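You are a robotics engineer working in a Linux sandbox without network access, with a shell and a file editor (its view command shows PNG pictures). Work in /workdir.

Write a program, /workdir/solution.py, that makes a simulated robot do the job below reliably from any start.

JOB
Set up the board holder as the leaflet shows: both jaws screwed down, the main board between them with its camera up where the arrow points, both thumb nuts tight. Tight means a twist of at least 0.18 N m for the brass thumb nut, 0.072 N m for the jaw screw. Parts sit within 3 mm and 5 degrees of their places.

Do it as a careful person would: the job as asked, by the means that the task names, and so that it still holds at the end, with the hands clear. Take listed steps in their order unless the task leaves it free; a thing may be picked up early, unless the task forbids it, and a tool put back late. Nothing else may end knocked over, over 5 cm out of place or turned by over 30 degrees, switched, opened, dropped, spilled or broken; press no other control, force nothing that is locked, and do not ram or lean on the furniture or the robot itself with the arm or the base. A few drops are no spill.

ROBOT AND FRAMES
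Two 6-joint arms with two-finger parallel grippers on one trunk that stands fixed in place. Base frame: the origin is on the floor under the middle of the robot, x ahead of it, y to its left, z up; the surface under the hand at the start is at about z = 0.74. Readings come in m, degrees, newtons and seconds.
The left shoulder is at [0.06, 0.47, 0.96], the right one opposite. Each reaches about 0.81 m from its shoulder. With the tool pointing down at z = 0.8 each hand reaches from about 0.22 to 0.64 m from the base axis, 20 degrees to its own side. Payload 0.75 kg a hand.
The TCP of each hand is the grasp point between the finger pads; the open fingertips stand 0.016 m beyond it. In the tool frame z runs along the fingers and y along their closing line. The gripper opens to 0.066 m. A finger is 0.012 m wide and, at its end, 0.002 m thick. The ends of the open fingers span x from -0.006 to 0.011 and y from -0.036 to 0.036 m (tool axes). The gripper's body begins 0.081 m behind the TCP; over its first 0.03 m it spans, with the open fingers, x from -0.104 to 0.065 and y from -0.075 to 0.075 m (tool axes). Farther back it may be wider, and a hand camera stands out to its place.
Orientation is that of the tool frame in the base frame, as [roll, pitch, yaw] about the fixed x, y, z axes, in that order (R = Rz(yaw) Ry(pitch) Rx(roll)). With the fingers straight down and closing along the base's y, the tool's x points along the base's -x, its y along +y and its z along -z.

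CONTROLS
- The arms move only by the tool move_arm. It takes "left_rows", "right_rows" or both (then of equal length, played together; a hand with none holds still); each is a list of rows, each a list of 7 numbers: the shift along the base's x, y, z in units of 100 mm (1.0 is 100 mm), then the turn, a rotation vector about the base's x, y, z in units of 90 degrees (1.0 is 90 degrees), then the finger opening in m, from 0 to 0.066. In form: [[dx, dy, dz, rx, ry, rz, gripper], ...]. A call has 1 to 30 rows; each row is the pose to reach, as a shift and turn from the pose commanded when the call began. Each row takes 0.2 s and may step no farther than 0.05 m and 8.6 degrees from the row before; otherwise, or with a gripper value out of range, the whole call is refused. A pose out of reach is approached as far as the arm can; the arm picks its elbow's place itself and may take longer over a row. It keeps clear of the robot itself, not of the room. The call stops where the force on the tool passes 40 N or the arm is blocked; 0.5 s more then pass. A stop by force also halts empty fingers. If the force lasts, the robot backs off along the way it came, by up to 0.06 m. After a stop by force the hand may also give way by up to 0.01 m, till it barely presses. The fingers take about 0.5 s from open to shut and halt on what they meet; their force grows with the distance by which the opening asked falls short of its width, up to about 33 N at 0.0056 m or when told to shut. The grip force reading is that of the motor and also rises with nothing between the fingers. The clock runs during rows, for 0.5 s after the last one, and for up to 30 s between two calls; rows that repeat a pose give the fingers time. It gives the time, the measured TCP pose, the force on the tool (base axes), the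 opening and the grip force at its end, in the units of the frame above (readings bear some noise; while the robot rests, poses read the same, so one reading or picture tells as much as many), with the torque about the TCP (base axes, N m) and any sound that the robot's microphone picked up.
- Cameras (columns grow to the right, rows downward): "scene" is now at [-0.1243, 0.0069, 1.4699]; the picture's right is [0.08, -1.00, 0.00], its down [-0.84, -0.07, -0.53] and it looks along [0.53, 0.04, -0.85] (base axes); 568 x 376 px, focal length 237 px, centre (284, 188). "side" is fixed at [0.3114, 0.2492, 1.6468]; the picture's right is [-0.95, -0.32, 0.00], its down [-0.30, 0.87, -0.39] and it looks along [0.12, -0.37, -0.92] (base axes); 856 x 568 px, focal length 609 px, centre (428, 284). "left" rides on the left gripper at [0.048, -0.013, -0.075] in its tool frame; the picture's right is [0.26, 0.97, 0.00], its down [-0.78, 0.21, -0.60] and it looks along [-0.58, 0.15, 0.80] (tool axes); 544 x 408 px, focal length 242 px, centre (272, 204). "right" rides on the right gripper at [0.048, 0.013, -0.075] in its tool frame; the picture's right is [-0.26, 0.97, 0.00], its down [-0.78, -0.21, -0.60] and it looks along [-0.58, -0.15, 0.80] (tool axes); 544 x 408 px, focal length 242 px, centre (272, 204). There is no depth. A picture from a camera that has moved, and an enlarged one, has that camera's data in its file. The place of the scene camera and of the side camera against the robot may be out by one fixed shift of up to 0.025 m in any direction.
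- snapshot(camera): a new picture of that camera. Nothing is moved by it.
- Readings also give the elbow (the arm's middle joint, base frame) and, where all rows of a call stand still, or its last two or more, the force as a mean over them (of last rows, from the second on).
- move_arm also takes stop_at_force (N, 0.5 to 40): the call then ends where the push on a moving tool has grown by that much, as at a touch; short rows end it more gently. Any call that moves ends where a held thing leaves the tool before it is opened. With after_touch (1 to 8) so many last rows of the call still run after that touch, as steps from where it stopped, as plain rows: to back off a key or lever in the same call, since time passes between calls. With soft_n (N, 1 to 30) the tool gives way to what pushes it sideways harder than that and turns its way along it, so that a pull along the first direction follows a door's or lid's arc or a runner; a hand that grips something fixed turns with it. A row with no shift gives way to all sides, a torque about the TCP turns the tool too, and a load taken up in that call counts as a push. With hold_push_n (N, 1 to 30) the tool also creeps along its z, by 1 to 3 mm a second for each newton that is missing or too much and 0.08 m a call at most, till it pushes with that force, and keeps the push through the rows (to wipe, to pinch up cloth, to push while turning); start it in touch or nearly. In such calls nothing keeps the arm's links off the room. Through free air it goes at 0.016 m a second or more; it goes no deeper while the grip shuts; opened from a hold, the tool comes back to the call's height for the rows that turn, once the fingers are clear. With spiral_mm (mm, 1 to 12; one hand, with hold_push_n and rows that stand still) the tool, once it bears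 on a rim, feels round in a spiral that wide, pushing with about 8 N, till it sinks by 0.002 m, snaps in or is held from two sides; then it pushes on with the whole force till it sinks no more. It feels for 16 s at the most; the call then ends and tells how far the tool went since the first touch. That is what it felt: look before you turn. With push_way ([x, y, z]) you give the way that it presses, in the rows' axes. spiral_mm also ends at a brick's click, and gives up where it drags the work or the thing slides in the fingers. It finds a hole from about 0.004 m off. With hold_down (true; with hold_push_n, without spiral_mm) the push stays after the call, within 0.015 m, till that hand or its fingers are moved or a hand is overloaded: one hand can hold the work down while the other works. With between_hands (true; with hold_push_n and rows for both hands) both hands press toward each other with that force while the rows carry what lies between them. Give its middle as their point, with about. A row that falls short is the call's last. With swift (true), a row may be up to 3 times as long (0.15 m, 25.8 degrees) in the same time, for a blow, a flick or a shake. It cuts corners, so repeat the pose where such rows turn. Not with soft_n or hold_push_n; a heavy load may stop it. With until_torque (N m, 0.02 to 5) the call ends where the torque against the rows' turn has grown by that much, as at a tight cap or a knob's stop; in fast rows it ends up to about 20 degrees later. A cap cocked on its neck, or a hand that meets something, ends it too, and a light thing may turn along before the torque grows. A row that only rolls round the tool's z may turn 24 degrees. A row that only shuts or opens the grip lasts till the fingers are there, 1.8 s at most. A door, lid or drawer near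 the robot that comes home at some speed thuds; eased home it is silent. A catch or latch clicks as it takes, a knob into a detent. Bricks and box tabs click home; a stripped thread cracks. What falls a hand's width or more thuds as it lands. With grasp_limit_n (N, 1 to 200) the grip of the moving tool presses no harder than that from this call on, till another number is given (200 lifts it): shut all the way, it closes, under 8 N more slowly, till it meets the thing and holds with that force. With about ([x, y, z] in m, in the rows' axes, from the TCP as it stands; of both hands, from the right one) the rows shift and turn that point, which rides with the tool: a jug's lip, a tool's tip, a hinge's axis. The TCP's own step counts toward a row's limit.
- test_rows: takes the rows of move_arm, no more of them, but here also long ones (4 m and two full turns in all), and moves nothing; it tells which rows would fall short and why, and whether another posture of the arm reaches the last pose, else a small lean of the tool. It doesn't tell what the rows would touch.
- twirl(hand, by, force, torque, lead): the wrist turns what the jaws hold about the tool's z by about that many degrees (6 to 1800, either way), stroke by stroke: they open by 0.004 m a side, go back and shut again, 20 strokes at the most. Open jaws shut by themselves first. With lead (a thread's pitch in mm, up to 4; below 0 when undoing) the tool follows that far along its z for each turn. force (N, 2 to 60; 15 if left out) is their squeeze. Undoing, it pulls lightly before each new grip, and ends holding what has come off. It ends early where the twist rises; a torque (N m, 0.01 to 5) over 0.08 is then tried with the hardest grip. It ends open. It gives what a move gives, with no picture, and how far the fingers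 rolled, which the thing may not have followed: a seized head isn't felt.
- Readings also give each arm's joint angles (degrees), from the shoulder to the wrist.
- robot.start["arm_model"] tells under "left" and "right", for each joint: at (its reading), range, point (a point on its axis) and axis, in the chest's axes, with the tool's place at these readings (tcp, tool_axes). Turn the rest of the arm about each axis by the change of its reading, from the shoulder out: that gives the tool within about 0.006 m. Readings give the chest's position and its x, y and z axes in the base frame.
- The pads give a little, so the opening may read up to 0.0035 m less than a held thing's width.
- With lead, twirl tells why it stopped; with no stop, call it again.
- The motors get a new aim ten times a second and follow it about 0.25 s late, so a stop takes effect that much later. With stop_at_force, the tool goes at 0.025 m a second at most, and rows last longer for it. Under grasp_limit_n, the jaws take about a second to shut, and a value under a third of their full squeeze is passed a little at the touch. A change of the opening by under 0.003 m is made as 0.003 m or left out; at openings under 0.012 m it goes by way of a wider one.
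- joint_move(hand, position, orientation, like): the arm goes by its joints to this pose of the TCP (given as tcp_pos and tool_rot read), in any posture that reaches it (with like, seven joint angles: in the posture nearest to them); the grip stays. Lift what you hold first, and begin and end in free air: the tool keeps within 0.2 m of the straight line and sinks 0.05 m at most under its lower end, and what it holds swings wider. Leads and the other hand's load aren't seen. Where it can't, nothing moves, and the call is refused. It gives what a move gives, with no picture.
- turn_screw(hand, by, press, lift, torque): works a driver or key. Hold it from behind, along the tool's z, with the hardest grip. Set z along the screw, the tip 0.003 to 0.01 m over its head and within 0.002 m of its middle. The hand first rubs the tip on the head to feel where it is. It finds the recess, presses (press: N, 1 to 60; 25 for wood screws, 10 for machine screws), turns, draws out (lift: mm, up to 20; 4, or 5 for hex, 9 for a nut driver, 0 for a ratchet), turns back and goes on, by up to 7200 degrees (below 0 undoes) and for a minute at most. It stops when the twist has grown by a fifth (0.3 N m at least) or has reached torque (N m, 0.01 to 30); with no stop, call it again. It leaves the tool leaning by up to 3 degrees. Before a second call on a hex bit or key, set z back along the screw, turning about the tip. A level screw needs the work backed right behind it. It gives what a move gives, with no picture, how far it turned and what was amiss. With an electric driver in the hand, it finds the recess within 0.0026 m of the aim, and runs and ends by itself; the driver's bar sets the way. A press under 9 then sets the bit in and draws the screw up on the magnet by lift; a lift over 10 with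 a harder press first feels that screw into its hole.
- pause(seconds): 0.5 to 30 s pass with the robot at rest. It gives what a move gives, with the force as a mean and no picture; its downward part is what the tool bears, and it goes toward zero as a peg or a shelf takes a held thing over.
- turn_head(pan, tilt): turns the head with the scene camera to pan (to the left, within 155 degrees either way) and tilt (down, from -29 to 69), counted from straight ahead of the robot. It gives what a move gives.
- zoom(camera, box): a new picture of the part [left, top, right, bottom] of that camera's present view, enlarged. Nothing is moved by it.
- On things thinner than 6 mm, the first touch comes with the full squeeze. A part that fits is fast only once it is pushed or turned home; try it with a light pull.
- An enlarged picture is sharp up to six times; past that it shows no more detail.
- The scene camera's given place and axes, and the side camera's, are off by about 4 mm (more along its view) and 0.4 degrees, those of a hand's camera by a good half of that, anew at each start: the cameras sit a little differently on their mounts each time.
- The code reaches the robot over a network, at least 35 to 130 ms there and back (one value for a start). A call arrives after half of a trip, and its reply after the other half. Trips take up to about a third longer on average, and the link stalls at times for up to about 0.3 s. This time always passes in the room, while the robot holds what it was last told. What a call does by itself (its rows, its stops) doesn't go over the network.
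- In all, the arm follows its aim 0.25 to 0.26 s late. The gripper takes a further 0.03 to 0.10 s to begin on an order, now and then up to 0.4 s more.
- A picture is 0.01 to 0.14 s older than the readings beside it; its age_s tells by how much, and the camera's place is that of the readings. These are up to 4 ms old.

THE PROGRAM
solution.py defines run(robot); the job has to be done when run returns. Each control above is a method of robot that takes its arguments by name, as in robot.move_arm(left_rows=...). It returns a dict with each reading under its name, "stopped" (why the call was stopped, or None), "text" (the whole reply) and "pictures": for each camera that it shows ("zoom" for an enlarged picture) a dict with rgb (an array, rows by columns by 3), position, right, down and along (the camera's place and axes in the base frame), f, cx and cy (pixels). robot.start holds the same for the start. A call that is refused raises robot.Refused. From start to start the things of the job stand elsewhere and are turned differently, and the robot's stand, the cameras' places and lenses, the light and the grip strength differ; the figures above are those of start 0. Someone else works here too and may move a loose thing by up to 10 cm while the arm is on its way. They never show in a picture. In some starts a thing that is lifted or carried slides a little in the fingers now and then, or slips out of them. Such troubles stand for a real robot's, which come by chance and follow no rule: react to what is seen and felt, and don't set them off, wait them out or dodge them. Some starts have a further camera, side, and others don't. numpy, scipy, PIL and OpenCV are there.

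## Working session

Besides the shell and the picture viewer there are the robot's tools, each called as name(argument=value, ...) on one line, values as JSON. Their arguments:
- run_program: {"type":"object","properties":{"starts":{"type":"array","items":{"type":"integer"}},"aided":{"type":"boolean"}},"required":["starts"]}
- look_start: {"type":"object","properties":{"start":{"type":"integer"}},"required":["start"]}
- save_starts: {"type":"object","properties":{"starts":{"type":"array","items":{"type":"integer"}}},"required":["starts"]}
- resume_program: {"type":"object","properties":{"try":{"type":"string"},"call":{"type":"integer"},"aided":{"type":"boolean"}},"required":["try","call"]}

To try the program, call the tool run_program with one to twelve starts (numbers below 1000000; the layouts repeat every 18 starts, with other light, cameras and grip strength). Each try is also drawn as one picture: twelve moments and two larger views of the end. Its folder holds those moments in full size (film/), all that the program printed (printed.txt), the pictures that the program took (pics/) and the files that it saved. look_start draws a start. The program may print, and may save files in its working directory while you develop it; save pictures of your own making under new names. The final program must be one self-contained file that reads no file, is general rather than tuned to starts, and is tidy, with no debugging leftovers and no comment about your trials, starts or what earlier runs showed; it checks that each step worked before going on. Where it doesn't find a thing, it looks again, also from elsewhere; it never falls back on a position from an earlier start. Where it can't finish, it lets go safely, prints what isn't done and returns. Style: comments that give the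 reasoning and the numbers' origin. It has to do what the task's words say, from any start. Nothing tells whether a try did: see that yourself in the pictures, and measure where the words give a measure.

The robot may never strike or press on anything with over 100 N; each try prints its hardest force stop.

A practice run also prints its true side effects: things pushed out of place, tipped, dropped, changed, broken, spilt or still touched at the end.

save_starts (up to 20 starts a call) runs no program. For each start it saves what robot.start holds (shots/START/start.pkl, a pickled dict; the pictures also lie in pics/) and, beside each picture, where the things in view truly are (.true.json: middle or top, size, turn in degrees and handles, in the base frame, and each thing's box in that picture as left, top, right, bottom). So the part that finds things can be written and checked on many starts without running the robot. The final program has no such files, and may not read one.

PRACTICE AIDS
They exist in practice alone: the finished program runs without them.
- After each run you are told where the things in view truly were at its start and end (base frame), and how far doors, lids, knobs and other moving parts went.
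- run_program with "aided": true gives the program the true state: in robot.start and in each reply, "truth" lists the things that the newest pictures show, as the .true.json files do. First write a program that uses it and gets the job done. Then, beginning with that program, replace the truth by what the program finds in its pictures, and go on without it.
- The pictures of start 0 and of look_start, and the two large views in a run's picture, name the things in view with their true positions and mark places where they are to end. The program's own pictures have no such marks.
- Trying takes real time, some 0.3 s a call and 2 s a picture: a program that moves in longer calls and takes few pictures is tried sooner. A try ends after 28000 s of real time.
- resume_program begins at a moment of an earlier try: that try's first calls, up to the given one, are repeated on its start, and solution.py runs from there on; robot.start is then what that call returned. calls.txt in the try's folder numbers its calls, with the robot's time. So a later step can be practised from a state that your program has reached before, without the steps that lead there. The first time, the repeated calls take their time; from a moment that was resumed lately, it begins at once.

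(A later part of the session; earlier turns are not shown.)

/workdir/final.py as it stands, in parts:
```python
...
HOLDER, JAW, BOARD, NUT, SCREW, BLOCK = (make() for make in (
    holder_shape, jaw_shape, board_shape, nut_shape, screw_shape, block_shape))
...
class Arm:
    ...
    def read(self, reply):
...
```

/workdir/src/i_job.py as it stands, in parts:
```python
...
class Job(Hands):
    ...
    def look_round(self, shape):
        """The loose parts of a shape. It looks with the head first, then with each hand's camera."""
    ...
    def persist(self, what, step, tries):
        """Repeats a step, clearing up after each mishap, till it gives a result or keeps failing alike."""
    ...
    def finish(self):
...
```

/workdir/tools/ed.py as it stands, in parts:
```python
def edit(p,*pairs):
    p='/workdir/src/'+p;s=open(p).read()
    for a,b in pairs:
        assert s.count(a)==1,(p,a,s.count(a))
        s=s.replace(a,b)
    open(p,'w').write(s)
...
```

```bash
cd /workdir && cat src/i_job.py
```

```text
# ----------------------------------------------------------------------------------------------
# The job, in the leaflet's order
# ----------------------------------------------------------------------------------------------

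# Each step is a part and the end of the holder that it goes to: 1 where the arrow points, or -1.
STEPS = [(JAW, -1), (JAW, 1), (SCREW, 1), (SCREW, -1), (BOARD, 0), (NUT, -1), (NUT, 1)]
GAZES = [(0, 52), (-14, 46), (14, 58), (0, 40)]   # the head's pan and tilt, in degrees


class Job(Hands):
    def __init__(self, robot):
        super().__init__(robot)
        self.todo = list(STEPS)

    def look_round(self, shape):
        """The loose parts of a shape. It looks with the head first, then with each hand's camera."""
        def found():
            return [thing for thing in self.loose if thing.shape is shape]

        for arm in self.arms:
            self.park(arm)
        for gaze in GAZES:
            chart = self.overview(*gaze)
            if self.holder is None and self.find_holder(chart):
                chart = self.overview(*gaze)
            if self.holder and (self.leaflet or self.find_leaflet(chart)):
                self.survey(chart)
                if self.earlier:
                    self.search(chart, shape, fallen=True)
                self.note("survey", [(thing.shape.name, thing.middle.round()) for thing in self.loose])
                if found():
                    return found()
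        if not self.leaflet:
            raise Trouble("the holder and its leaflet aren't in view")
        for arm in self.arms:
            self.ready(arm)
            for y in (200, 0, -130):
                self.scan(arm, shape, self.holder.pose[:3, 3] + (0, arm.sign * y, 0))
                if found():
                    return found()
        raise Trouble("no loose %s is in view" % shape.name)

    def scan(self, arm, shape, point):
        """Searches the mat round a point from above, where the head can't see behind the holder."""
        poses = self.outlooks(arm, point, 230, rad([0, 40, -40, 80, -80]))
        if poses:
            self.travel(arm, poses[0], OPEN)
            chart = Chart(self.picture(arm))
            for thing in self.things:
                chart.cover(thing, 1)
            for kind in (BLOCK, SCREW) if shape is SCREW else (shape,):
                self.search(chart, kind)
            if shape is not SCREW:
                self.search(chart, shape, fallen=True)

    def seat(self, shape, end):
        H = self.holder.pose
        if shape is JAW:
            return Seat(JAW, H @ flat(end * JAW_X, 0, PLATE, np.pi * (end < 0)), self.holder,
                        STUD_TOP - PLATE, (STUD_X - JAW_X, 0, 0))
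        if shape is SCREW:
            return self.hole(max(self.fitted[:2], key=lambda jaw: end * (inv(H) @ jaw.pose)[0, 3]))
        if shape is BOARD:
            return Seat(BOARD, H @ shift(z=DECK), self.holder, BRACKET)
        return Seat(NUT, H @ shift(end * STUD_X, 0, NUT_START), self.holder, STUD_TOP - NUT_START)

    def sits(self, arm, thing, seat):
        """Looks whether the part that was let go sits as it should. If it lies askew, it stays a
        loose part, to be taken again; if it isn't there, it has to be searched for."""
        shape = thing.shape
        due = flat(*seat.pose[:3, 3], yaw_of(thing.pose)) if shape in (SCREW, NUT) else seat.pose
        # Sideways and upward in mm, and tilt in degrees. A jaw on a rail tilts by 3.8 degrees and a
        # board on a bracket by 2.3; the jaw's screw hole has to lie over the plate's.
        aside, high, tilt = {JAW: (1.1, 1.6, 2.2), BOARD: (2.5, 1.2, 1.9), NUT: (1.6, 3.5, 7), SCREW: (1.8, 6, 8)}[shape]
        point = (HOLE_X - JAW_X, 0, 0) if shape is JAW else (0, 0, 0)
        for again in range(3):
            if again:   # from higher up, more of the holder shows
                self.check(arm, arm.go(lifted(arm.pose, 20)))
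            seen = self.gauge(arm, thing, due, 1.5 + again, 0.04)
            if seen.good:
                thing.pose, thing.base = seen.place, seat.guide
                off = carry(seen.place, point) - carry(due, point)
                if norm(off[:2]) < aside and off[2] < high and deg(tilt_of(seen.place)) < tilt:
                    thing.pose = flat(*seen.place[:2, 3], due[2, 3], yaw_of(seen.place)) if shape is JAW else due
                    return
        raise Trouble("it sits askew" if thing.base else "it isn't to be seen in its place")

    def leg(self, shape, seat):
        """Takes a loose part to the seat and returns it, or only to a halt if no hand reaches both."""
        things = self.look_round(shape)
        mounted = [thing for thing in things if thing.base in [self.holder, *self.fitted]]
        if mounted or shape is not SCREW:   # the one that is on the holder already, or on the seat's side
            things = [max(mounted or things, key=lambda thing: thing.pose[1, 3] * (seat.pose - self.holder.pose)[1, 3])]
        for _ in range(6):   # what a hand's camera finds may call for another plan
            thing, arm, grasp, alias, to = self.plan(things, seat)
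            thing.pose = aliases(shape, thing.pose)[alias]
            if not arm.calibrated:
                self.calibrate(arm)
            elif self.approach(arm, thing, grasp):
                break
        else:
            raise Trouble("no plan for it holds")
        self.earlier = self.chart
        self.pick(arm, thing, grasp)
        self.put(arm, to)
        self.let_go(arm)
        if to.guide:
            self.sits(arm, thing, to)
        if to is seat:
            self.loose.remove(thing)
            self.fitted.append(thing)
            return thing

    def recover(self):
        """Lays down on the mat whatever a hand holds, and gets the hands clear."""
        for arm in self.arms:
            if not arm.parked:
                arm.ease()
            if arm.held:
                halts = [halt for halt in self.halts(arm.held) if not halt.guide]
                self.put(arm, min(halts, key=lambda halt: halt.cost + self.way_in(arm, halt)[0]))
                self.let_go(arm)
            elif arm.grip == 0:
                self.let_go(arm)
            self.rise(arm)

    def persist(self, what, step, tries):
        """Repeats a step, clearing up after each mishap, till it gives a result or keeps failing alike."""
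        troubles, self.mishaps = [], []
        while tries and not (len(troubles) > 5 and len(set(troubles[-6:])) == 1):
            tries -= 1
            try:
                self.recover()
                result = step()
                if result:
                    return result
            except Trouble as trouble:
                troubles.append(str(trouble))
                self.mishaps += [(arm, arm.pose) for arm in self.arms if not arm.parked]
                print("The %s: %s." % (what, trouble))
        raise Trouble("the %s can't be done" % what)

    def tighten(self, thing):
        Turning(self, thing).tighten()
        return True

    def mount(self, shape, end):
        thing = self.persist(shape.name, lambda: self.leg(shape, self.seat(shape, end)), 14)
        if shape in (SCREW, NUT):
            self.persist(shape.name, lambda: self.tighten(thing), 3)

    def finish(self):
        try:
            while self.todo:
                self.mount(*self.todo[0])
                self.todo.pop(0)
        except Trouble as trouble:
            print("Giving up, as %s. Not done: %s." % (trouble, ", ".join(shape.name for shape, _ in self.todo)))
        for arm in self.arms:
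            try:
                self.persist("clearing away", lambda: self.park(arm) or True, 3)
            except Trouble:
                print("The %s arm isn't parked." % arm.side)

    def work(self):
        for arm in self.arms:
            self.find_fingers(arm, arm.lens, (24, 12, 6, 3, 2))
        self.persist("first look", lambda: self.look_round(JAW), 2)
        self.finish()


def run(robot):
    Job(robot).work()
```

```bash
cd /workdir && cat src/h_hands.py
```

```text
# ----------------------------------------------------------------------------------------------
# Handling: taking a part, setting it into its seat, and turning it
# ----------------------------------------------------------------------------------------------

LEVEL = (0.006, 0.006)   # radians by which a part that stands flat may seem to tilt


class Hands(Planner):
    def check(self, arm, reply=None):
        if arm.held and arm.width < arm.gripped - 4:
            arm.held = None
            raise Trouble("it slipped out of the fingers")
        if reply and reply["stopped"]:
            raise Trouble("the %s arm was stopped: %s" % (arm.side, reply["stopped"]))

    def rise(self, arm):
        """Straight up to the carrying height, or by the shoulder alone at the end of the reach."""
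        low = min([lowest(gripper(round(arm.width)), arm.pose)]
                  + [lowest(thing.shape.solids, thing.pose) for thing in [arm.held] if thing])
        lack = TABLE + CARRY - low
        if lack > 8 and arm.outline(lifted(arm.pose, lack)) is not None:
            self.check(arm, arm.go(lifted(arm.pose, lack / 4), lifted(arm.pose, lack)))
        elif lack > 8:
            self.check(arm, arm.drive([arm.q - np.eye(6)[1] * lack / 700 * k for k in (0.3, 1)]))

    def travel(self, arm, T, grip=None):
        """Over to T, coming down on it from the carrying height."""
        for other in self.arms:
            if other is not arm:
                self.park(other)
        self.rise(arm)
        low = min([lowest(gripper(round(arm.width)), T)]
                  + [lowest(thing.shape.solids, T @ arm.hold) for thing in [arm.held] if thing])
        over = lifted(T, max(0.0, TABLE + CARRY - low))
        over = over if arm.outline(over) is not None else lifted(T, max(0.0, TABLE + STUD_TOP + 5 - low))
        arm.parked = False
        self.check(arm, arm.drive(self.route(arm, over) + [arm.joints(P) for P in between(over, T, 20)], grip))

    def park(self, arm):
        """Beside the mat, out of the head's view and of the other arm's way."""
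        if not arm.parked:
            self.rise(arm)
            self.check(arm, arm.drive(self.route(arm, frame(posture(0, 0), (300, arm.sign * 400, 980)))))
            arm.parked = True

    def find_fingers(self, arm, view, reach):
        """The fingers' outline tells where the hand's camera truly sits against them."""
        view.blockers, tool = [], inv(arm.eye)
        seen = fit(view, fingers_shape(arm.width), tool, reach, (tool, spread(2.5, rad(0.3))))
        self.note("eye", seen.share, gap(inv(seen.pose), arm.eye)[:3])
        if seen.share > 0.85:
            arm.eye = inv(seen.pose)

    def outlooks(self, arm, point, distance, swings):
        """Poses from which the hand's camera sees a point, one for each swing round it that is in reach."""
        bearing, probe, found = np.arctan2(*(point - arm.shoulder)[1::-1]), Thing(HOLDER, None), []
        for swing in swings:
            # The fingers hide the middle of the picture, so the point is put a little under it.
            axes = [posture(bearing + swing, lean) for lean in rad([10, 20, 30, 40])]
            poses = [frame(R, point - R @ (arm.eye[:3, 3] + distance * unit([-0.42, arm.sign * 0.08, 0.9]))) for R in axes]
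            costs = [self.effort(arm, T, OPEN, probe) + 99 * (self.room(shift(25) @ T, OPEN)[1] < 19) for T in poses]
            found += [poses[np.argmin(costs)]] * bool(min(costs) < 20)
        return found

    def calibrate(self, arm):
        """Looks at the holder from three sides, from so far off that no error can bring a knock."""
        good = 0
        for T in self.outlooks(arm, carry(self.holder.pose, UP * PLATE), 220, rad([0, 35, -35, 70, -70])):
            if good < 3:
                self.travel(arm, T, OPEN)
                good += self.register(self.picture(arm), 15 if good else 60)
        if not good:
            raise Trouble("the %s hand's camera doesn't make out the holder" % arm.side)
        arm.calibrated = True

    def spot(self, arm, thing, mm):
        """Finds a loose part in the hand's picture, within so many mm of where it should be."""
        mounted = thing.base in [self.holder, *self.fitted]
        base = thing if mounted else thing.base or thing   # a screw in its block is found by the block
        if mounted:
            self.register(self.picture(arm))
            mm = 1.0 if thing.base in self.fitted else mm
        view = self.picture(arm, thing.middle, 2 * base.shape.solids[0].radius + 4 * mm + 20)
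        tilt = (0.06, 0.06) if base.shape is BOARD or mounted else LEVEL
        if base.shape is SCREW and tilt_of(base.pose) > 1 and mm > 3:   # from afar, its ends are easily mixed up
            steps = mm * np.arange(-2, 3)
            guesses = [shift(*way) @ swung(base.pose, UP * yaw, base.middle)
                       for way in corners(steps, steps, (0,)) for yaw in HEADINGS]
            seen = self.recognise(view, base, guesses, (mm / 2, mm / 2, 1.5), (*tilt, 0.12))
        else:
            seen = self.match(view, base, (mm, mm, mm if mounted else min(mm, 1.5)), (*tilt, mm / 60), 4 * mm * (mm > 3))
        self.note("spot", seen.share, gap(seen.place, base.pose), view=view, things=[(base, seen.place)])
        if seen.good:
            self.relocate(base, seen.place)
        if not seen.good or base is not thing and self.match(view, thing, 0.4, (0.03, 0.03, 0.001)).share < 0.5:
            thing.base = None
            raise Trouble("it isn't where it was")

    def inspect(self, arm, view):
        """Finds how the part sits in the fingers. It can slide and swing between the pads only."""
        thing, pads = arm.held, arm.pose @ shift(*TIP - UP * 2)
        loose = (1.5, 0.4, 1.5), (0.02, 0.06, 0.03), pads
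        seen = self.match(view, thing, *loose[:2], axes=pads)
        if seen.share < 0.8:
            slides = [frame(exp([0, swing, 0]), (x, 0, z)) for swing in rad(np.arange(-36, 37, 9))
                      for x, z in ((0, 0), (4, 0), (-4, 0), (0, 4))]
            seen = self.recognise(view, thing, [pads @ slide @ inv(pads) @ thing.pose for slide in slides], *loose)
        self.note("held", seen.share, seen.count, gap(seen.place, thing.pose), view=view, things=[(thing, seen.place)])
        if seen.good:
            arm.hold = inv(arm.pose) @ seen.place
            arm.update()
        return seen.good

    def close_up(self, arm):
        return self.picture(arm, arm.held.middle, 3 * arm.held.shape.solids[0].radius + 20)

    def home_in(self, arm, T, slack, tries=6):
        """Creeps till the fingertips are within the slack of T: across, along the closing line, up."""
        closing = unit(T[:3, 1] * (1, 1, 0))
        axes = np.array([np.cross(closing, UP), closing, UP])
        unheeded = 0.0   # the way down that was asked for in vain
        for _ in range(tries):
            miss = axes @ (carry(arm.pose, TIP) - carry(T, TIP))
            if (np.abs(miss) < slack).all():
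                break
            before = carry(arm.pose, TIP)[2]
            self.check(arm, arm.creep(T, TIP))
            unheeded = unheeded + miss[2] if abs(carry(arm.pose, TIP)[2] - before) < 0.3 else 0.0
            if unheeded > 8:
                raise Trouble("something is under the fingers")

    def lower(self, arm, point, goal, depth, slack, expected=1.0):
        """Feels down with a point of the tool, which is to meet the goal within the slack, till it
        is so deep under it (True) or is held up (False). Each step that it doesn't follow adds
        about 1.4 N. Higher than a touch is expected, the shoulder's play is the likelier cause."""
        def off():
            return carry(arm.pose, point) - goal

        idle = astray = 0
        while off()[2] > -depth:
            high = off()[2]
            miss = off()[:2] - arm.levers(point)[1] * max(high, 0)
            wait = norm(miss) > slack + 0.3 * max(0, high - 1.5) and high > -1.2
            if idle > (2 if high < expected else 6) or wait and astray > 3 and high < expected:
                return False
            wait &= astray <= 3
            aside = -0.6 * miss / max(1.0, norm(miss) / (1.5 if high < expected else 5)) * (norm(miss) > 0.7 * slack)
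            self.check(arm, arm.step(point, -1.3 * (not wait), aside))
            self.note("  step", wait, miss, high)
            astray = astray + 1 if wait else 0
            idle = 0 if high - off()[2] > 0.4 else idle + (not wait)
        return True

    def back_off(self, arm, point, height):
        """Takes the push away and lifts a point of the tool to this height."""
        arm.ease()
        for _ in range(6):
            lack = height - carry(arm.pose, point)[2]
            if lack > 1:
                self.check(arm, arm.step(point, min(lack, 5)))

    def approach(self, arm, thing, grasp):
        """Hovers over a part and looks at it and its close neighbours. Tells whether the plan holds."""
        planned = thing.pose @ grasp.pose
        self.travel(arm, lifted(planned, 45), grasp.opening)
        self.spot(arm, thing, 6)
        for other in self.loose:
            if other not in (thing, thing.base) and not other.base and clearance(
                    other.shape.solids, other.pose, thing.shape.solids, thing.pose) < 15:
                seen = self.match(self.picture(arm), other, (4, 4, 1.5), (*LEVEL, 0.07))
                self.note("neighbour", seen.share, gap(seen.place, other.pose))
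                self.relocate(other, seen.place if seen.good else other.pose)
        T = thing.pose @ grasp.pose
        return norm(gap(T, planned)[3:]) < rad(12) and self.effort(arm, T, grasp.opening, thing) < np.inf

    def pick(self, arm, thing, grasp):
        def at(z):
            return lifted(thing.pose @ grasp.pose, z)

        self.check(arm, arm.go(at(30), at(15)))
        self.spot(arm, thing, 1.5)
        self.check(arm, arm.go(at(8)))
        side = (grasp.opening - grasp.width) / 2 - 1.5
        if thing.shape is BOARD or tilt_of(thing.pose) > 1:   # so low that the tips have to touch down
            self.lower(arm, TIP, carry(at(0), TIP), 0.8, 1.0)
        else:
            self.home_in(arm, at(4), (2.0, min(side, 2.0), 3.0), 3)
            self.home_in(arm, at(0), (1.3, 1.5, 1.3))
        miss = inv(arm.pose) @ at(0)
        arm.pinch(0)
        self.note("grip", gap(miss, np.eye(4)), arm.width, arm.squeeze)
        if not -4 < arm.width - grasp.width < 2.5:
            arm.pinch(grasp.opening)
            raise Trouble("the fingers didn't get hold of it")
        # Closing centres the part between the pads and squares it up to them.
        arm.held, arm.gripped, arm.opening, thing.base = thing, arm.width, grasp.opening, None
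        arm.hold = shift(*(carry(miss, TIP) - TIP) * (1, 0, 1)) @ inv(grasp.pose)
        arm.update()
        self.check(arm, arm.go(*(lifted(arm.pose, z) for z in (3, 7, 12, 18, 25, 34))))
        if not self.inspect(arm, self.close_up(arm)):
            self.rise(arm)   # against another background
            if not self.inspect(arm, self.close_up(arm)):
                raise Trouble("it doesn't sit in the fingers as it should")

    def let_go(self, arm):
        arm.ease()
        arm.pinch(arm.opening)
        arm.held = None
        arm.go(lifted(arm.pose, 6), lifted(arm.pose, 25))

    def put(self, arm, seat):
        """Sets the held part into its seat; it stays in the fingers. The joints jitter by about
        1 mm, more than the holes' clearance, so the part is touched down and slid till it drops in."""
        thing = arm.held
        _, chosen, pose = self.way_in(arm, seat)
        mouth = carry(pose, seat.point) + UP * seat.entry

        def at(*heights):
            cost, _, pose = self.way_in(arm, seat, [chosen])
            if cost == np.inf:
                raise Trouble("it can't be set down as it sits in the fingers")
            return [shift(*(mouth - carry(pose, seat.point) + UP * z)) @ pose @ inv(arm.hold) for z in heights]

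        def off():
            return carry(thing.pose, seat.point) - mouth

        def height():
            return off()[2]

        def look(anew=False):
            if anew or thing.shape is not SCREW:
                self.register(self.picture(arm))
            view = self.picture(arm, mouth + UP * 9, 70) if thing.shape is SCREW else self.close_up(arm)
            self.inspect(arm, view)
            if seat.guide.shape is JAW:   # the hole is the jaw's, and the jaw can shift on its stud
                seen = self.match(view, seat.guide, 0.7, (*LEVEL, 0.02))
                self.note("guide", seen.share, gap(seen.place, seat.guide.pose))
                mouth[:] = carry(seen.place if seen.good else seat.guide.pose, (HOLE_X - JAW_X, 0, JAW_HIGH))

        def point():
            return carry(arm.hold, seat.point)

        self.travel(arm, *at(20))
        if seat.guide is None:
            self.check(arm, arm.go(*at(12, 6)))
            self.lower(arm, point(), mouth, 8, 5, 2.5)
            return
        look(True)
        self.check(arm, arm.go(*at(14, 9)))
        caught = min(2.8, seat.entry - 1.5)   # deeper than any chamfer or error of sight
        slack = 0.6 if thing.shape is SCREW else 0.9
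        for attempt in range(12):
            look(attempt % 3 == 0)
            if norm(gap(*at(0), arm.pose)[3:]) > rad(3):   # it has swung between the pads
                self.check(arm, arm.go(*at(14, 12, 9)))
                look(True)
            # Where the first tries miss, the sight may be out: the later ones spiral round the mouth.
            around = exp(UP * 2.4 * attempt)[0] * slack * np.sqrt(max(0, attempt - 2))
            self.lower(arm, point(), mouth + around, caught, slack)
            self.note("stop", off())
            look()
            self.note("caught?", off())
            if height() < -1:
                self.lower(arm, point(), mouth + around, caught, slack)
            if height() < -caught:
                mouth += around
                break
            self.back_off(arm, point(), mouth[2] + 6)
        else:
            raise Trouble("it doesn't go in")
        # Down the stud or the hole, centred anew wherever it sticks.
        for attempt in range(3):
            if height() > 10 - seat.entry + seat.slack or attempt:
                arm.ease()
                self.check(arm, arm.go(*at(*np.arange(height() - 1, 6 - seat.entry, -5),
                                           min(height() - 0.5, seat.slack + 4 - seat.entry))))
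            self.lower(arm, point(), mouth, seat.entry - seat.slack + 2.5 * (not seat.slack), 1.0, 2 - seat.entry)
            self.note("down", off(), seat.entry)
            if height() < seat.slack + 2 - seat.entry:
                break

    def gauge(self, arm, thing, pose, mm, turn, anew=True):
        """Looks at a part on the holder that should be at about this pose."""
        if anew:
            self.register(self.picture(arm))
        view = self.picture(arm, carry(pose, thing.shape.solids[0].middle), 3 * thing.shape.solids[0].radius + 20)
        guesses = [lifted(pose, z) for z in (0, -1.5, 1.5, 3, 5, 8)]
        # A short search as well, since a wide one can be drawn off by the rails' bright edges.
        seen = max((self.recognise(view, thing, guesses, np.minimum(mm, most), turn) for most in (0.7, 9)), key=Fit.worth)
        self.note("gauge", seen.share, gap(seen.place, pose), view=view, things=[(thing, seen.place)])
        return seen

    def ready(self, arm):
        if not arm.calibrated:
            self.calibrate(arm)


class Turning:
    """Runs a screw or a thumb nut down its thread by strokes of the fingers, and tightens it."""

    def __init__(self, hands, thing):
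        self.hands, self.thing, self.nut = hands, thing, thing.shape is NUT
        # M6 and M5. The twists that end a stroke lie over the task's, since the wrist reads roughly.
        self.pitch, self.torque, self.width, self.opening = (
            (1.0, 0.23, 2 * NUT_R, 39) if self.nut else (0.8, 0.08, 2 * HEAD_R, 21))
        self.home, self.axis = TABLE + DECK + (0.4 if self.nut else -SHANK), shift(*thing.pose[:2, 3])
        self.arm, self.lean, self.first, self.last = hands.sweep(thing, *self.span(self.home), self.opening)

    @property
    def left(self):
        """How far it still has to go down."""
        return self.thing.pose[2, 3] - self.home

    def span(self, z):
        """From the fingertips' height up to the top of what they hold, for the part at z."""
        if self.nut:
            return z + 6, z + NUT_HIGH
        return max(z + SHANK - 2.5, TABLE + DECK + 0.2), z + SHANK + HEAD

    def at(self, heading, z=0.0):
        return shift(z=z) @ self.axis @ pinch_pose(0, 0, *self.span(self.thing.pose[2, 3]), heading, self.lean)

    def measure(self, anew=True):
        seen = self.hands.gauge(self.arm, self.thing, self.thing.pose, (0.25, 0.25, 1.0), (0.01, 0.01, 0.001), anew)
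        if seen.good:
            self.thing.pose = lifted(self.axis, max(self.home, seen.place[2, 3]))
        return seen

    def recess(self):
        """The look of the screw's cross, as a pattern to compare with another."""
        seen = self.measure(False)
        x, y = np.meshgrid(*[np.arange(-2.75, 2.8, 0.25)] * 2)
        P = seen.place[:3, 3] + np.stack([x, y, 0 * x + SHANK + HEAD - 0.3], -1)
        light = np.log(seen.view.colour(seen.view.pixel(carry(inv(seen.view.camera), P))).sum(-1) + 60)
        detail = (cv2.GaussianBlur(light, (0, 0), 1.0) - cv2.GaussianBlur(light, (0, 0), 4.0))[np.hypot(x, y) < 2.3]
        return unit(detail - detail.mean()) * seen.good

    def holds(self):
        """The pads give by 1.2 to 1.8 mm on a good hold."""
        return -2.0 < self.arm.width - self.width < 0.5

    def swing(self, poses):
        """Turns till the twist grows, and tells whether it did."""
        return "torque" in (self.arm.follow(poses, pressing=True, until_torque=self.torque)["stopped"] or "")

    def slip(self, poses):
        """Turns all the way, however the pads slip."""
        return not self.arm.follow(poses, pressing=True)["stopped"]

    def wrench(self, poses):
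        """Turns step by step, reading the twist at rest, and tells whether it rose to 0.3 N m: the
        task's 0.18, the joints' friction (0.06) and twice the reading's noise (0.03)."""
        most = 0.0
        for pose in poses:
            if most < 0.36 and self.slip([pose]):
                most = max(most, self.arm.twist)
        self.hands.note("twist", most)
        return most > 0.3

    def stroke(self, first, last, turn, slack):
        """One grip and turn. Tells how far the fingers went with a good hold, and what the turn found."""
        hands, arm = self.hands, self.arm
        goal, touching = carry(self.at(first), TIP), not self.nut and self.left < 2.2
        if carry(arm.pose, TIP)[2] < goal[2] - 1.5:
            hands.back_off(arm, TIP, goal[2] + 3)
        # Once little of the screw's head is left to hold, the tips go down on the jaw.
        hands.lower(arm, TIP, goal, *((-0.6, slack) if touching else (-1.0, slack, -1)))
        miss = carry(inv(flat(*carry(self.at(first), TIP), first)), carry(arm.pose, TIP))   #dbg
        arm.pinch(0)
        # It follows the thread, 1 mm ahead, which keeps a light push on it.
        before, angles = arm.pose, np.linspace(0, first - last, int(deg(first - last) / 7.5) + 2)[1:]
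        found = self.holds() and turn([self.at(first - a, -1 - self.pitch * a / 2 / np.pi) for a in angles])
        turned, held = wrap(yaw_of(before @ inv(arm.pose)) - 1.5) + 1.5, self.holds()
        hands.note("stroke", turn != self.swing, deg(turned), miss, arm.width, arm.twist, found and turn != self.slip and "torque")
        self.thing.pose = lifted(self.thing.pose, -min(self.left, self.pitch * turned / 2 / np.pi))
        arm.ease()
        arm.pinch(self.opening)
        back = np.linspace(first - turned, first, int(abs(deg(turned)) / 7.5) + 2)
        hands.check(arm, arm.follow([self.at(heading, 4.5) for heading in back]))
        return turned * held, found and held

    def run_down(self):
        """Long strokes, with a look about once a turn, till it is seen or felt to be down. They end
        well short of the nut's seat, since a stop on torque comes up to 20 degrees late."""
        since, lowest_yet, idle, enough = 0.0, self.left, 0, 1.3 if self.nut else 0.1
        for _ in range(90):
            if self.left < enough and self.nut:
                return
            turned, stopped = self.stroke(self.first, self.last, self.swing, 2.2 if self.nut else 1.3)
            since += turned
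            if since > rad(300) or stopped or not turned or self.left < enough:
                if self.measure().good and self.left < enough + min(0.3 + 0.4 * stopped + 0.2 * idle, 1.1):
                    return
                idle = 0 if self.left < lowest_yet - 0.3 else idle + 1
                since, lowest_yet = 0.0, lowest_yet if idle else self.left
                if idle > 7:
                    break
        raise Trouble("it doesn't run down its thread")

    def nut_tight(self):
        """The pads slip on the knurl till they meet a rib, one in 30 degrees; then the wrist feels
        the twist. It has to be felt in three strokes."""
        firm = 0
        for _ in range(24):
            firm += self.stroke(self.first, self.last, self.wrench, 2.0)[1]
            if firm == 3:
                return True
        return False

    def screw_tight(self):
        """The screw's twist is too small to feel, but the pads slip on its head only at about 0.1 N m.
        It is tight when its cross stays put under short, well aimed strokes; seven of them make up
        for a poor hold in some."""
        middle, half = (self.first + self.last) / 2, min(rad(20), (self.first - self.last) / 2)
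        self.hands.check(self.arm, self.arm.follow(
            [self.at(heading, 4.5) for heading in np.linspace(self.first, middle + half, 12)]))
        firm, cross = 0, self.recess()
        for _ in range(30):
            turned, _ = self.stroke(middle + half, middle - half, self.slip, 0.8)
            before, cross = cross, self.recess()
            firm += turned > half and before @ cross > 0.75
            self.hands.note("cross", before @ cross)
            if firm == 7:
                return True
        return False

    def tighten(self):
        self.hands.ready(self.arm)
        self.arm.opening = self.opening
        for heading in (self.last, self.first):   # looks from both ends set the arm's model right
            self.hands.travel(self.arm, self.at(heading, 22), self.opening)
            self.measure()
        self.arm.go(self.at(self.first, 10), self.at(self.first, 6))
        self.run_down()
        if not (self.nut_tight() if self.nut else self.screw_tight()):
            raise Trouble("it can't be felt to be tight")
        self.arm.go(lifted(self.arm.pose, 6), lifted(self.arm.pose, 22))
        if self.measure().good and self.left > 1.3:
            raise Trouble("it is stuck short of its seat")
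```

```bash
cd /workdir && cat src/g_plan.py
```

```text
# ----------------------------------------------------------------------------------------------
# Planning: which arm takes a part how, so that both ends of its way are in reach and clear
# ----------------------------------------------------------------------------------------------

CARRY = 60.0   # parts travel this high: just over the studs, so that one that slips out falls little
TRUNK = 187.0  # the robot keeps its grippers ahead of this x, as test_rows tells
HEADINGS = rad(np.arange(-180, 180, 15))
LEANS = rad([0, 10, 20, 28, 35, 41, 47, -15, -28, -36, -43])


def pinch_pose(x, y, low, high, heading, lean):
    """The tool pose with the fingers' lowest corner at the height low, and with the middle of what
    they cover from there up to high at x, y."""
    R = posture(0, lean)
    root, tip = finger_corners(1, 0, -10), finger_corners(1, 0, TIP[2])
    path = np.array([root[0], tip[0], tip[1], root[1]]) @ R.T
    edge = np.vstack([np.linspace(a, b, 50) for a, b in zip(path, path[1:])])
    bottom = edge[:, 2].min()
    covered = edge[edge[:, 2] < bottom + 0.7 * (high - low), 0]
    return flat(x, y, low, heading) @ frame(R, (-(covered.min() + covered.max()) / 2, 0, -bottom))


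class Grasp:
    """The tool's pose on a part, the part's width there, the opening to come in with, and a cost."""

    def __init__(self, pose, width, opening, cost=0.0):
        self.pose, self.width, self.opening, self.cost = pose, width, opening, cost


@functools.lru_cache(None)
def grasps(shape):
    quarters = [(k * np.pi / 2, k % 2) for k in range(4)]
    if shape is JAW:
        # By its upper half, to stay over the rails. Reach is gained by taking it off its middle.
        ways = [(0, 0)] + [(lean, back) for lean in [*LEANS[1:], *rad([51, 55])] for back in (0, 10, 18, 24)]
        return [Grasp(flat(0, 0, 0, heading) @ pinch_pose(-back * np.sign(lean), 0, 6, JAW_HIGH, 0, lean),
                      60 - 2 * odd, OPEN, (back / 20) ** 4 + back / 40 - 0.3 * odd)
                for heading, odd in quarters for lean, back in ways]
    if shape is BOARD:   # by its camera block, since the sheet is too thin to pinch off the mat
        return [Grasp(pinch_pose(30, 0, 1, 4.2, heading, lean), 16, 26 - 2 * odd, 0.8 * odd + (lean / 0.6) ** 2)
                for heading, odd in quarters for lean in LEANS]
    if shape is NUT:
        return [Grasp(pinch_pose(0, 0, 5, NUT_HIGH, 0, lean), 2 * NUT_R, 40) for lean in LEANS]
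    steep = rad([52, 65, 80, 95, 110, 125])   # for a screw that lies
    return [Grasp(frame(posture(0, lean), UP * (SHANK + 1.5)) @ shift(*UP * depth - TIP), 2 * HEAD_R, 19)
            for leans, depth in ((LEANS, 4), (steep, 2.5), (-steep, 2.5)) for lean in leans]


def aliases(shape, pose):
    """The poses that a round part might as well be said to have."""
    if shape not in (NUT, SCREW):
        return [pose]
    if tilt_of(pose) < 0.5:
        return [flat(*pose[:3, 3], heading) for heading in HEADINGS]
    axis = pose[:3, 2]
    level = unit(np.cross(UP, axis))
    return [frame(np.c_[np.cross(k * level, axis), k * level, axis], pose[:3, 3]) for k in (1, -1)]


class Seat:
    """Where a part is to go. Its point meets the mouth of the seat so far (entry) over its final
    pose. The mouth belongs to the guide; a seat on the mat has none. A screw may be let go well inside
    its hole, and a jaw between the rails: it slides down the rest (slack) by itself."""

    def __init__(self, shape, pose, guide=None, entry=0.0, point=(0, 0, 0), cost=0.0):
        self.pose, self.guide, self.entry, self.point, self.cost = pose, guide, entry, np.array(point, float), cost
        self.slack = 6.0 if shape is SCREW and guide else 0.0
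        self.poses = aliases(shape, lifted(pose, self.slack))


class Planner(Surveyor):
    mishaps = ()   # the arm and the pose of each failed try at the present step

    def room(self, T, opening, but=None):
        """How near the fingers, and how near the rest of the gripper, come to anything."""
        solids = gripper(round(opening))
        fingers, body = solids[0:3:2], solids[1:4:2] + solids[4:]
        tips = lowest(fingers, T)
        near, far = 6.0 if tips > TABLE - 0.5 else 0.0, min(20.0, lowest(body, T) - TABLE)
        for thing in self.things:
            if thing is not but and far > 0:
                beside = [s for s in thing.shape.solids if carry(thing.pose, s.points)[:, 2].max() > tips + 0.5]
                near = clearance(fingers, T, beside, thing.pose, near)
                far = clearance(body, T, thing.shape.solids, thing.pose, far)
        return near, far

    def effort(self, arm, T, opening, thing, quick=False):
        """What it costs to work at T: strain, lean, a grazing view of the fingertips, a posture
        that has failed here before, and little room."""
        cost = arm.strain(arm.outline(T))
        if cost < np.inf:
            sight = deg(np.arcsin(unit(carry(T, arm.eye[:3, 3]) - carry(T, TIP))[2]))
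            cost += (0.2 * arm.strain(arm.outline(lifted(T, CARRY))) + (1 + T[2, 2]) * 4 + short(sight, 40, 16)
                     + short(90 - sight, 22 * (thing.shape is SCREW), 5))
            cost += sum(2.5 for failed, F in self.mishaps if failed is arm and norm((F - T)[:2, 3]) < 60
                        and np.trace(F[:3, :3].T @ T[:3, :3]) > 1 + 2 * np.cos(rad(25)))
            ahead = min(carry(inv(arm.mount) @ T, solid.points)[:, 0].min() for solid in gripper(OPEN)[6:]) - TRUNK
            cost += np.inf if ahead < 5 else short(ahead, 30, 10)
        if cost < np.inf and not quick:
            near, far = self.room(T, opening, thing)
            near = 6.0 if thing.shape is BOARD else near   # these fingers stay within its outline
            cost += np.inf if near < 0.7 or far < 3 else short(near, 5, 2) + short(far, 16, 5)
        return cost

    def cheapest(self, arm, grasp, thing, poses, extras=0.0, quick=False):
        """The least cost of having a part at one of these poses in this grasp, and which pose that is."""
        extras, best = np.broadcast_to(extras, len(poses)), (np.inf, 0)
        rough = extras + [self.effort(arm, pose @ grasp.pose, grasp.opening, thing, True) for pose in poses]
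        for k in np.argsort(rough):
            if rough[k] >= best[0]:
                break
            cost = rough[k] if quick else extras[k] + self.effort(arm, poses[k] @ grasp.pose, grasp.opening, thing)
            best = min(best, (cost, k))
        return best

    def options(self, thing, poses, among=None, quick=False):
        """That for each arm and grasp that can have the part there."""
        ways = {key: self.cheapest(*key, thing, poses, quick=quick)
                for key in among or [(arm, grasp) for arm in self.arms for grasp in grasps(thing.shape)]}
        return {key: way for key, way in ways.items() if way[0] < np.inf}

    @staticmethod
    def pair(take, put):
        """The cheapest way from one table of options to another: cost, arm, grasp and alias."""
        return min([(take[key][0] + put[key][0] + key[1].cost, *key, take[key][1]) for key in take if key in put],
                   key=lambda way: way[0], default=(np.inf, None, None, 0))

    def way_in(self, arm, seat, among=None):
        """The best way to seat the part as it sits in the fingers: its cost, the seat's pose that it
        goes by, and the part's. That may tilt a little, since the part can swing between the pads
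        and rights itself once it is let go; on the mat a screw may even be left to topple."""
        thing, ways = arm.held, []
        step = rad((2.0, 4.0, 7.0, 30.0)[2 * (seat.guide is None) + (thing.shape is SCREW)])
        for pose in among or seat.poses:
            for k in range(-3, 4):
                tilted = swung(pose, (pose @ inv(arm.hold))[:3, 1] * k * step, carry(pose, seat.point))
                rise = 0.0 if seat.guide else TABLE - lowest(thing.shape.solids, tilted)
                ways.append((2.0 * k * k, pose, lifted(tilted, rise)))
        extras, poses, tilted = zip(*ways)
        cost, k = self.cheapest(arm, Grasp(inv(arm.hold), arm.width, arm.opening), thing, tilted, extras)
        return cost, poses[k], lifted(tilted[k], -seat.slack)

    def spots(self, thing):
        """Places on the mat with room for a part, those first that lie between the arms."""
        radius, found = thing.shape.solids[0].radius, []
        mat = cv2.erode(self.chart.mat, disc(max(radius + 5, 30)))
        solids = [(s, inv(other.pose)) for other in self.things if other is not thing for s in other.shape.solids]
        for xy in corners(np.arange(250, 620, 10), np.arange(-260, 261, 10), (TABLE + 2,)):
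            free = min(s.distance(carry(back, xy)) for s, back in solids) - radius
            if mat[Chart.cells(xy[:2])] and free > 0:
                found.append((norm(xy[:2] - (400, 0)) - 8 * min(free, 30), xy[:2]))
        spots = []
        for _, xy in sorted(found, key=lambda entry: entry[0]):
            if all(norm(xy - other) > 42 for other in spots):
                spots.append(xy)
        return spots[:18]

    def halts(self, thing):
        """Seats at which a part may be put down to be taken anew, by the other hand if need be."""
        shape, seats = thing.shape, []
        for x, y in self.spots(thing):
            for yaw in (0,) if shape is NUT else HEADINGS[::2]:
                pose = lying(x, y, yaw) if shape is SCREW else flat(x, y, TABLE, yaw)
                free = min(clearance(shape.solids[:1], pose, other.shape.solids, other.pose, 25)
                           for other in self.things if other is not thing)
                seats += [Seat(shape, pose, cost=3 + 2 * (shape is SCREW) + short(free, 25, 12))] * bool(free > 8)
        for jaw in self.fitted if shape is SCREW else ():
            if jaw.shape is JAW and not self.screw_in(jaw, thing):
                seats.append(self.hole(jaw, 3))
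        return seats

    def screw_in(self, jaw, but=None):
        mouth = carry(jaw.pose, (HOLE_X - JAW_X, 0, JAW_HIGH))
        return any(thing.shape is SCREW and thing is not but and norm(thing.middle - mouth) < 12 for thing in self.things)

    def hole(self, jaw, cost=0.0):
        """A screw slides down its hole till its tip is 0.8 into the plate."""
        x = np.sign((inv(self.holder.pose) @ jaw.pose)[0, 3]) * HOLE_X
        return Seat(SCREW, self.holder.pose @ shift(x, 0, PLATE - 0.8), jaw, JAW_HIGH + 0.8, cost=cost)

    def plan(self, things, seat):
        """The part to take and the first leg of its way to the seat: arm, grasp, alias and seat."""
        ways = []
        for thing in things:
            take, put = self.options(thing, aliases(thing.shape, thing.pose)), self.options(thing, seat.poses)
            cost, *leg = self.pair(take, put)
            ways.append((cost, thing, *leg, seat, take, put))
        for _, thing, *_, take, put in list(ways) if min(way[0] for way in ways) > 7 else ():
            def through(halt, quick):
                there = self.options(thing, halt.poses, {**take, **put}, quick)
                cost, *leg = self.pair(take, there)
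                return cost + halt.cost + self.pair(there, put)[0], thing, *leg, halt
            halts = sorted(self.halts(thing), key=lambda halt: through(halt, True)[0])
            for count, halt in enumerate(halts):   # the quick costs are the least that the full ones can be
                if count > 40 or through(halt, True)[0] >= min(way[0] for way in ways):
                    break
                ways.append(through(halt, False))
        best = min(ways, key=lambda way: way[0])
        if best[0] == np.inf:
            raise Trouble("no hand can take it there")
        self.note("plan", best[0], best[2].side, best[3].width, best[5] is seat)
        return best[1:6]

    def sweep(self, thing, low, high, opening):
        """The arm, lean and falling headings for turning a part: half a turn if the arm allows it.
        A leaning hand has to swing round the part, which makes for shorter strokes."""
        ways, headings = [], rad(np.arange(350, -190, -10))
        for arm in self.arms:
            for lean in LEANS:
                poses = [pinch_pose(*thing.pose[:2, 3], low, high, heading, lean) for heading in headings[:36]]
                costs = np.array([self.effort(arm, T, opening, thing) for T in poses] * 2)
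                rolls = np.array([arm.outline(T)[5] if cost < np.inf else 0 for T, cost in zip(poses, costs)] * 2)
                for first in range(36):
                    for last in range(first + 3, first + 19):
                        run = slice(first, last + 1)
                        if np.abs(np.diff(rolls[run])).max() < 1:
                            cost = (costs[run].mean() + costs[run].max()) / 2 + 30 / (last - first)
                            ways.append((cost, arm, lean, headings[first], headings[last]))
        best = min(ways, key=lambda way: way[0])
        if best[0] == np.inf:
            raise Trouble("no hand can turn it")
        self.note("sweep", best[0], best[1].side, deg(best[2:]))
        return best[1:]

    def route(self, arm, T):
        """Joint angles from here to T, with the shoulder raised on the way as far as is needed."""
        def room(q):
            hand = arm.truly(q)[0]
            loads = [(gripper(round(arm.grip if arm.held is None else arm.width)), hand)]
            loads += [(arm.held.shape.solids, hand @ arm.hold)] if arm.held else []
            return min([lowest(solids, pose) - TABLE for solids, pose in loads]
                       + [clearance(solids, pose, thing.shape.solids, thing.pose)
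                          for solids, pose in loads for thing in self.things if thing is not arm.held])

        start, end = arm.q, arm.joints(T)
        need = min(13.0, room(start) - 3, room(end) - 3)
        along = np.linspace(0, 1, int(np.max(deg(np.abs(end - start)) / (4, 4, 4, 7, 7, 7))) + 3)[1:]
        along = (along + (1 - np.cos(np.pi * along)) / 2) / 2   # gently off and gently to rest
        for lift in rad([0, 4, 8, 14, 22, 32]):
            path = start + np.outer(along, end - start)
            path[:, 1] -= lift * np.sin(np.pi * along) ** 2 / np.maximum(np.sin(np.pi * along), 1e-9) ** 1.3
            if all(room(q) >= need for q in path):
                return list(path)
        raise Trouble("the %s arm finds no free way" % arm.side)

    def note(self, *words, **more):
        pass
```

```bash
cd /workdir && cat > /tmp/e.py <<'EOF'
exec(open('/workdir/tools/ed.py').read())
edit('i_job.py',
('''    def finish(self):
        try:
            while self.todo:''','''    def finish(self):
        try:
            if self.leaflet is None:
                self.persist("first look", lambda: self.look_round(JAW), 2)
            while self.todo:'''),
('''        self.persist("first look", lambda: self.look_round(JAW), 2)
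        self.finish()
''','''        self.finish()
'''))
edit('g_plan.py',
('''A screw may be let go well inside
    its hole, and a jaw between the rails: it slides down the rest (slack) by itself."""''','''A screw may be let go well inside
    its hole: it slides down the rest (slack) by itself."""'''))
EOF
cat tools/ed.py; python /tmp/e.py; grep -n "leaflet" src/*.py | head -20; python build.py
```

```text
def edit(p,*pairs):
    p='/workdir/src/'+p;s=open(p).read()
    for a,b in pairs:
        assert s.count(a)==1,(p,a,s.count(a))
        s=s.replace(a,b)
    open(p,'w').write(s)
def swap(p,a,b,new):
    p='/workdir/src/'+p;s=open(p).read();i=s.index(a);j=s.index(b,i) if b else len(s)
    open(p,'w').write(s[:i]+new+s[j:])
src/f_survey.py:106:    leaflet = chart = earlier = None   # the head's last chart, and the one from before the last lift
src/f_survey.py:128:    def find_leaflet(self, chart):
src/f_survey.py:129:        """The leaflet is the big white patch behind the holder; its near edge stands on the bench."""
src/f_survey.py:138:                self.leaflet = Thing(s, flat(*(a + b) / 2, TABLE, np.arctan2(b[0] - a[0], a[1] - b[1])))
src/f_survey.py:227:        self.clutter, self.chart = [self.leaflet], chart
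src/i_job.py:4:# The job, in the leaflet's order
src/i_job.py:28:            if self.holder and (self.leaflet or self.find_leaflet(chart)):
src/i_job.py:35:        if not self.leaflet:
src/i_job.py:36:            raise Trouble("the holder and its leaflet aren't in view")
src/i_job.py:156:            if self.leaflet is None:
1957 lines
```

run_program(starts=[47,53,50,37])

```text
start 47: the program ran to its end; ended at 1272 s after 840 calls; force stops 0; side effects: none; picture: runs/064_start47/film.png
truly, at the start (base frame, m): blue holder jaw middle [0.588, 0.125, 0.748], turned -94.0 degrees; blue holder jaw middle [0.637, -0.33, 0.748], turned -6.0 degrees; green main board middle [0.41, -0.015, 0.748], turned -108.0 degrees; jaw screw middle [0.504, 0.086, 0.743], turned -147.0 degrees; brass thumb nut middle [0.531, -0.25, 0.746], turned -55.0 degrees; brass thumb nut middle [0.467, -0.238, 0.746], turned -107.0 degrees; yellow screwdriver middle [0.467, -0.785, 0.81], turned 137.0 degrees; stubby screwdriver middle [0.438, 0.161, 0.756], turned -67.0 degrees
truly, at the end (base frame, m): blue holder jaw middle [0.585, -0.009, 0.762], turned 91.0 degrees; blue holder jaw middle [0.584, -0.146, 0.762], turned -90.0 degrees; green main board middle [0.41, -0.015, 0.748], turned -108.0 degrees; jaw screw middle [0.504, 0.086, 0.743], turned -147.0 degrees; brass thumb nut middle [0.531, -0.25, 0.746], turned -55.0 degrees; brass thumb nut middle [0.467, -0.238, 0.746], turned -107.0 degrees; stubby screwdriver middle [0.438, 0.161, 0.756], turned -67.0 degrees
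The jaw: it isn't where it was.
The screw: it isn't where it was.
The screw: it isn't where it was.
The screw: no hand can take it there.
The screw: it isn't where it was.
The screw: it isn't where it was.
The screw: it isn't where it was.
The screw: it isn't where it was.
The screw: it isn't where it was.
The screw: no hand can take it there.
The screw: it isn't where it was.
The screw: it isn't where it was.
The screw: it isn't where it was.
The screw: it isn't where it was.
The screw: it isn't where it was.
The screw: it isn't where it was.
Giving up, as the screw can't be done. Not done: screw, board, thumb nut, thumb nut.

start 53: the program ran to its end; ended at 2298 s after 1865 calls; force stops 1, the hardest at 40 N; side effects: none; picture: runs/064_start53/film.png
truly, at the start (base frame, m): blue holder jaw middle [0.615, 0.273, 0.748], turned -152.0 degrees; blue holder jaw middle [0.521, -0.182, 0.748], turned -7.0 degrees; green main board middle [0.343, 0.013, 0.748], turned -101.0 degrees; jaw screw middle [0.47, 0.255, 0.755], turned -90.0 degrees; jaw screw middle [0.47, 0.219, 0.755], turned -90.0 degrees; brass thumb nut middle [0.397, -0.116, 0.746], turned -72.0 degrees; brass thumb nut middle [0.433, -0.221, 0.746], turned -104.0 degrees; stubby screwdriver middle [0.342, 0.172, 0.756], turned -72.0 degrees
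truly, at the end (base frame, m): blue holder jaw middle [0.535, 0.091, 0.762], turned 90.0 degrees; blue holder jaw middle [0.535, -0.046, 0.762], turned -90.0 degrees; green main board middle [0.535, 0.022, 0.768], turned -90.0 degrees; jaw screw middle [0.535, -0.066, 0.759], turned 48.0 degrees; jaw screw middle [0.535, 0.11, 0.759], turned 61.0 degrees; brass thumb nut middle [0.535, 0.082, 0.773], turned -82.0 degrees; brass thumb nut middle [0.535, -0.038, 0.773], turned 121.0 degrees; stubby screwdriver middle [0.342, 0.172, 0.756], turned -72.0 degrees; yellow screwdriver middle [0.417, -0.685, 0.81], turned 137.0 degrees

start 50: the program ran to its end; ended at 950 s after 678 calls; force stops 0; side effects: none; picture: runs/064_start50/film.png
truly, at the start (base frame, m): blue holder jaw middle [0.543, 0.156, 0.748], turned 21.0 degrees; blue holder jaw middle [0.545, -0.291, 0.748], turned -19.0 degrees; green main board middle [0.385, -0.151, 0.748], turned -89.0 degrees; jaw screw middle [0.47, 0.155, 0.755], turned -90.0 degrees; jaw screw middle [0.453, 0.043, 0.743], turned 9.0 degrees; brass thumb nut middle [0.467, -0.216, 0.746], turned -99.0 degrees; brass thumb nut middle [0.562, -0.374, 0.746], turned -98.0 degrees; stubby screwdriver middle [0.374, 0.051, 0.756], turned -69.0 degrees; leaflet middle [0.721, -0.089, 0.873], turned -90.0 degrees
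truly, at the end (base frame, m): blue holder jaw middle [0.535, -0.008, 0.762], turned 90.0 degrees; blue holder jaw middle [0.535, -0.146, 0.762], turned -90.0 degrees; green main board middle [0.385, -0.151, 0.748], turned -89.0 degrees; jaw screw middle [0.535, -0.166, 0.759], turned -180.0 degrees; jaw screw middle [0.453, 0.043, 0.743], turned 9.0 degrees; brass thumb nut middle [0.467, -0.216, 0.746], turned -99.0 degrees; brass thumb nut middle [0.562, -0.374, 0.746], turned -98.0 degrees; stubby screwdriver middle [0.374, 0.051, 0.756], turned -69.0 degrees; yellow screwdriver middle [0.417, -0.785, 0.81], turned 137.0 degrees
The screw: it isn't where it was.
The screw: it isn't where it was.
The screw: it isn't where it was.
The screw: it isn't where it was.
The screw: it isn't where it was.
The screw: it isn't where it was.
Giving up, as the screw can't be done. Not done: screw, board, thumb nut, thumb nut.

start 37: the program ran to its end; ended at 2080 s after 1497 calls; force stops 1, the hardest at 40 N; side effects: none; picture: runs/064_start37/film.png
truly, at the start (base frame, m): blue holder jaw middle [0.384, 0.107, 0.748], turned 154.0 degrees; blue holder jaw middle [0.445, -0.313, 0.748], turned 163.0 degrees; green main board middle [0.235, -0.072, 0.753], turned -100.0 degrees; jaw screw middle [0.32, 0.155, 0.755], turned -90.0 degrees; jaw screw middle [0.32, 0.119, 0.755], turned -90.0 degrees; brass thumb nut middle [0.291, -0.212, 0.746], turned -53.0 degrees; brass thumb nut middle [0.311, -0.34, 0.746], turned -107.0 degrees; stubby screwdriver middle [0.243, 0.171, 0.756], turned -58.0 degrees; leaflet middle [0.604, -0.029, 0.873], turned -99.0 degrees
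truly, at the end (base frame, m): blue holder jaw middle [0.385, -0.009, 0.762], turned 89.0 degrees; blue holder jaw middle [0.385, -0.147, 0.762], turned -90.0 degrees; green main board middle [0.384, -0.078, 0.768], turned -90.0 degrees; jaw screw middle [0.385, -0.166, 0.759], turned 135.0 degrees; brass thumb nut middle [0.385, -0.018, 0.773], turned -89.0 degrees; brass thumb nut middle [0.385, -0.138, 0.773], turned -115.0 degrees; stubby screwdriver middle [0.243, 0.171, 0.756], turned -58.0 degrees; yellow screwdriver middle [0.267, -0.785, 0.81], turned 137.0 degrees
The screw: it doesn't sit in the fingers as it should.
The screw: it isn't where it was.
The screw: it isn't where it was.
The board: the fingers didn't get hold of it.
The board: the fingers didn't get hold of it.
The board: the fingers didn't get hold of it.
The board: the fingers didn't get hold of it.
The thumb nut: the right arm was stopped: stopped in row 4 (right hand): the force on the tool passed its limit at 40 N (the readings are from after the stop); the commanded pose is now the measured one.
```

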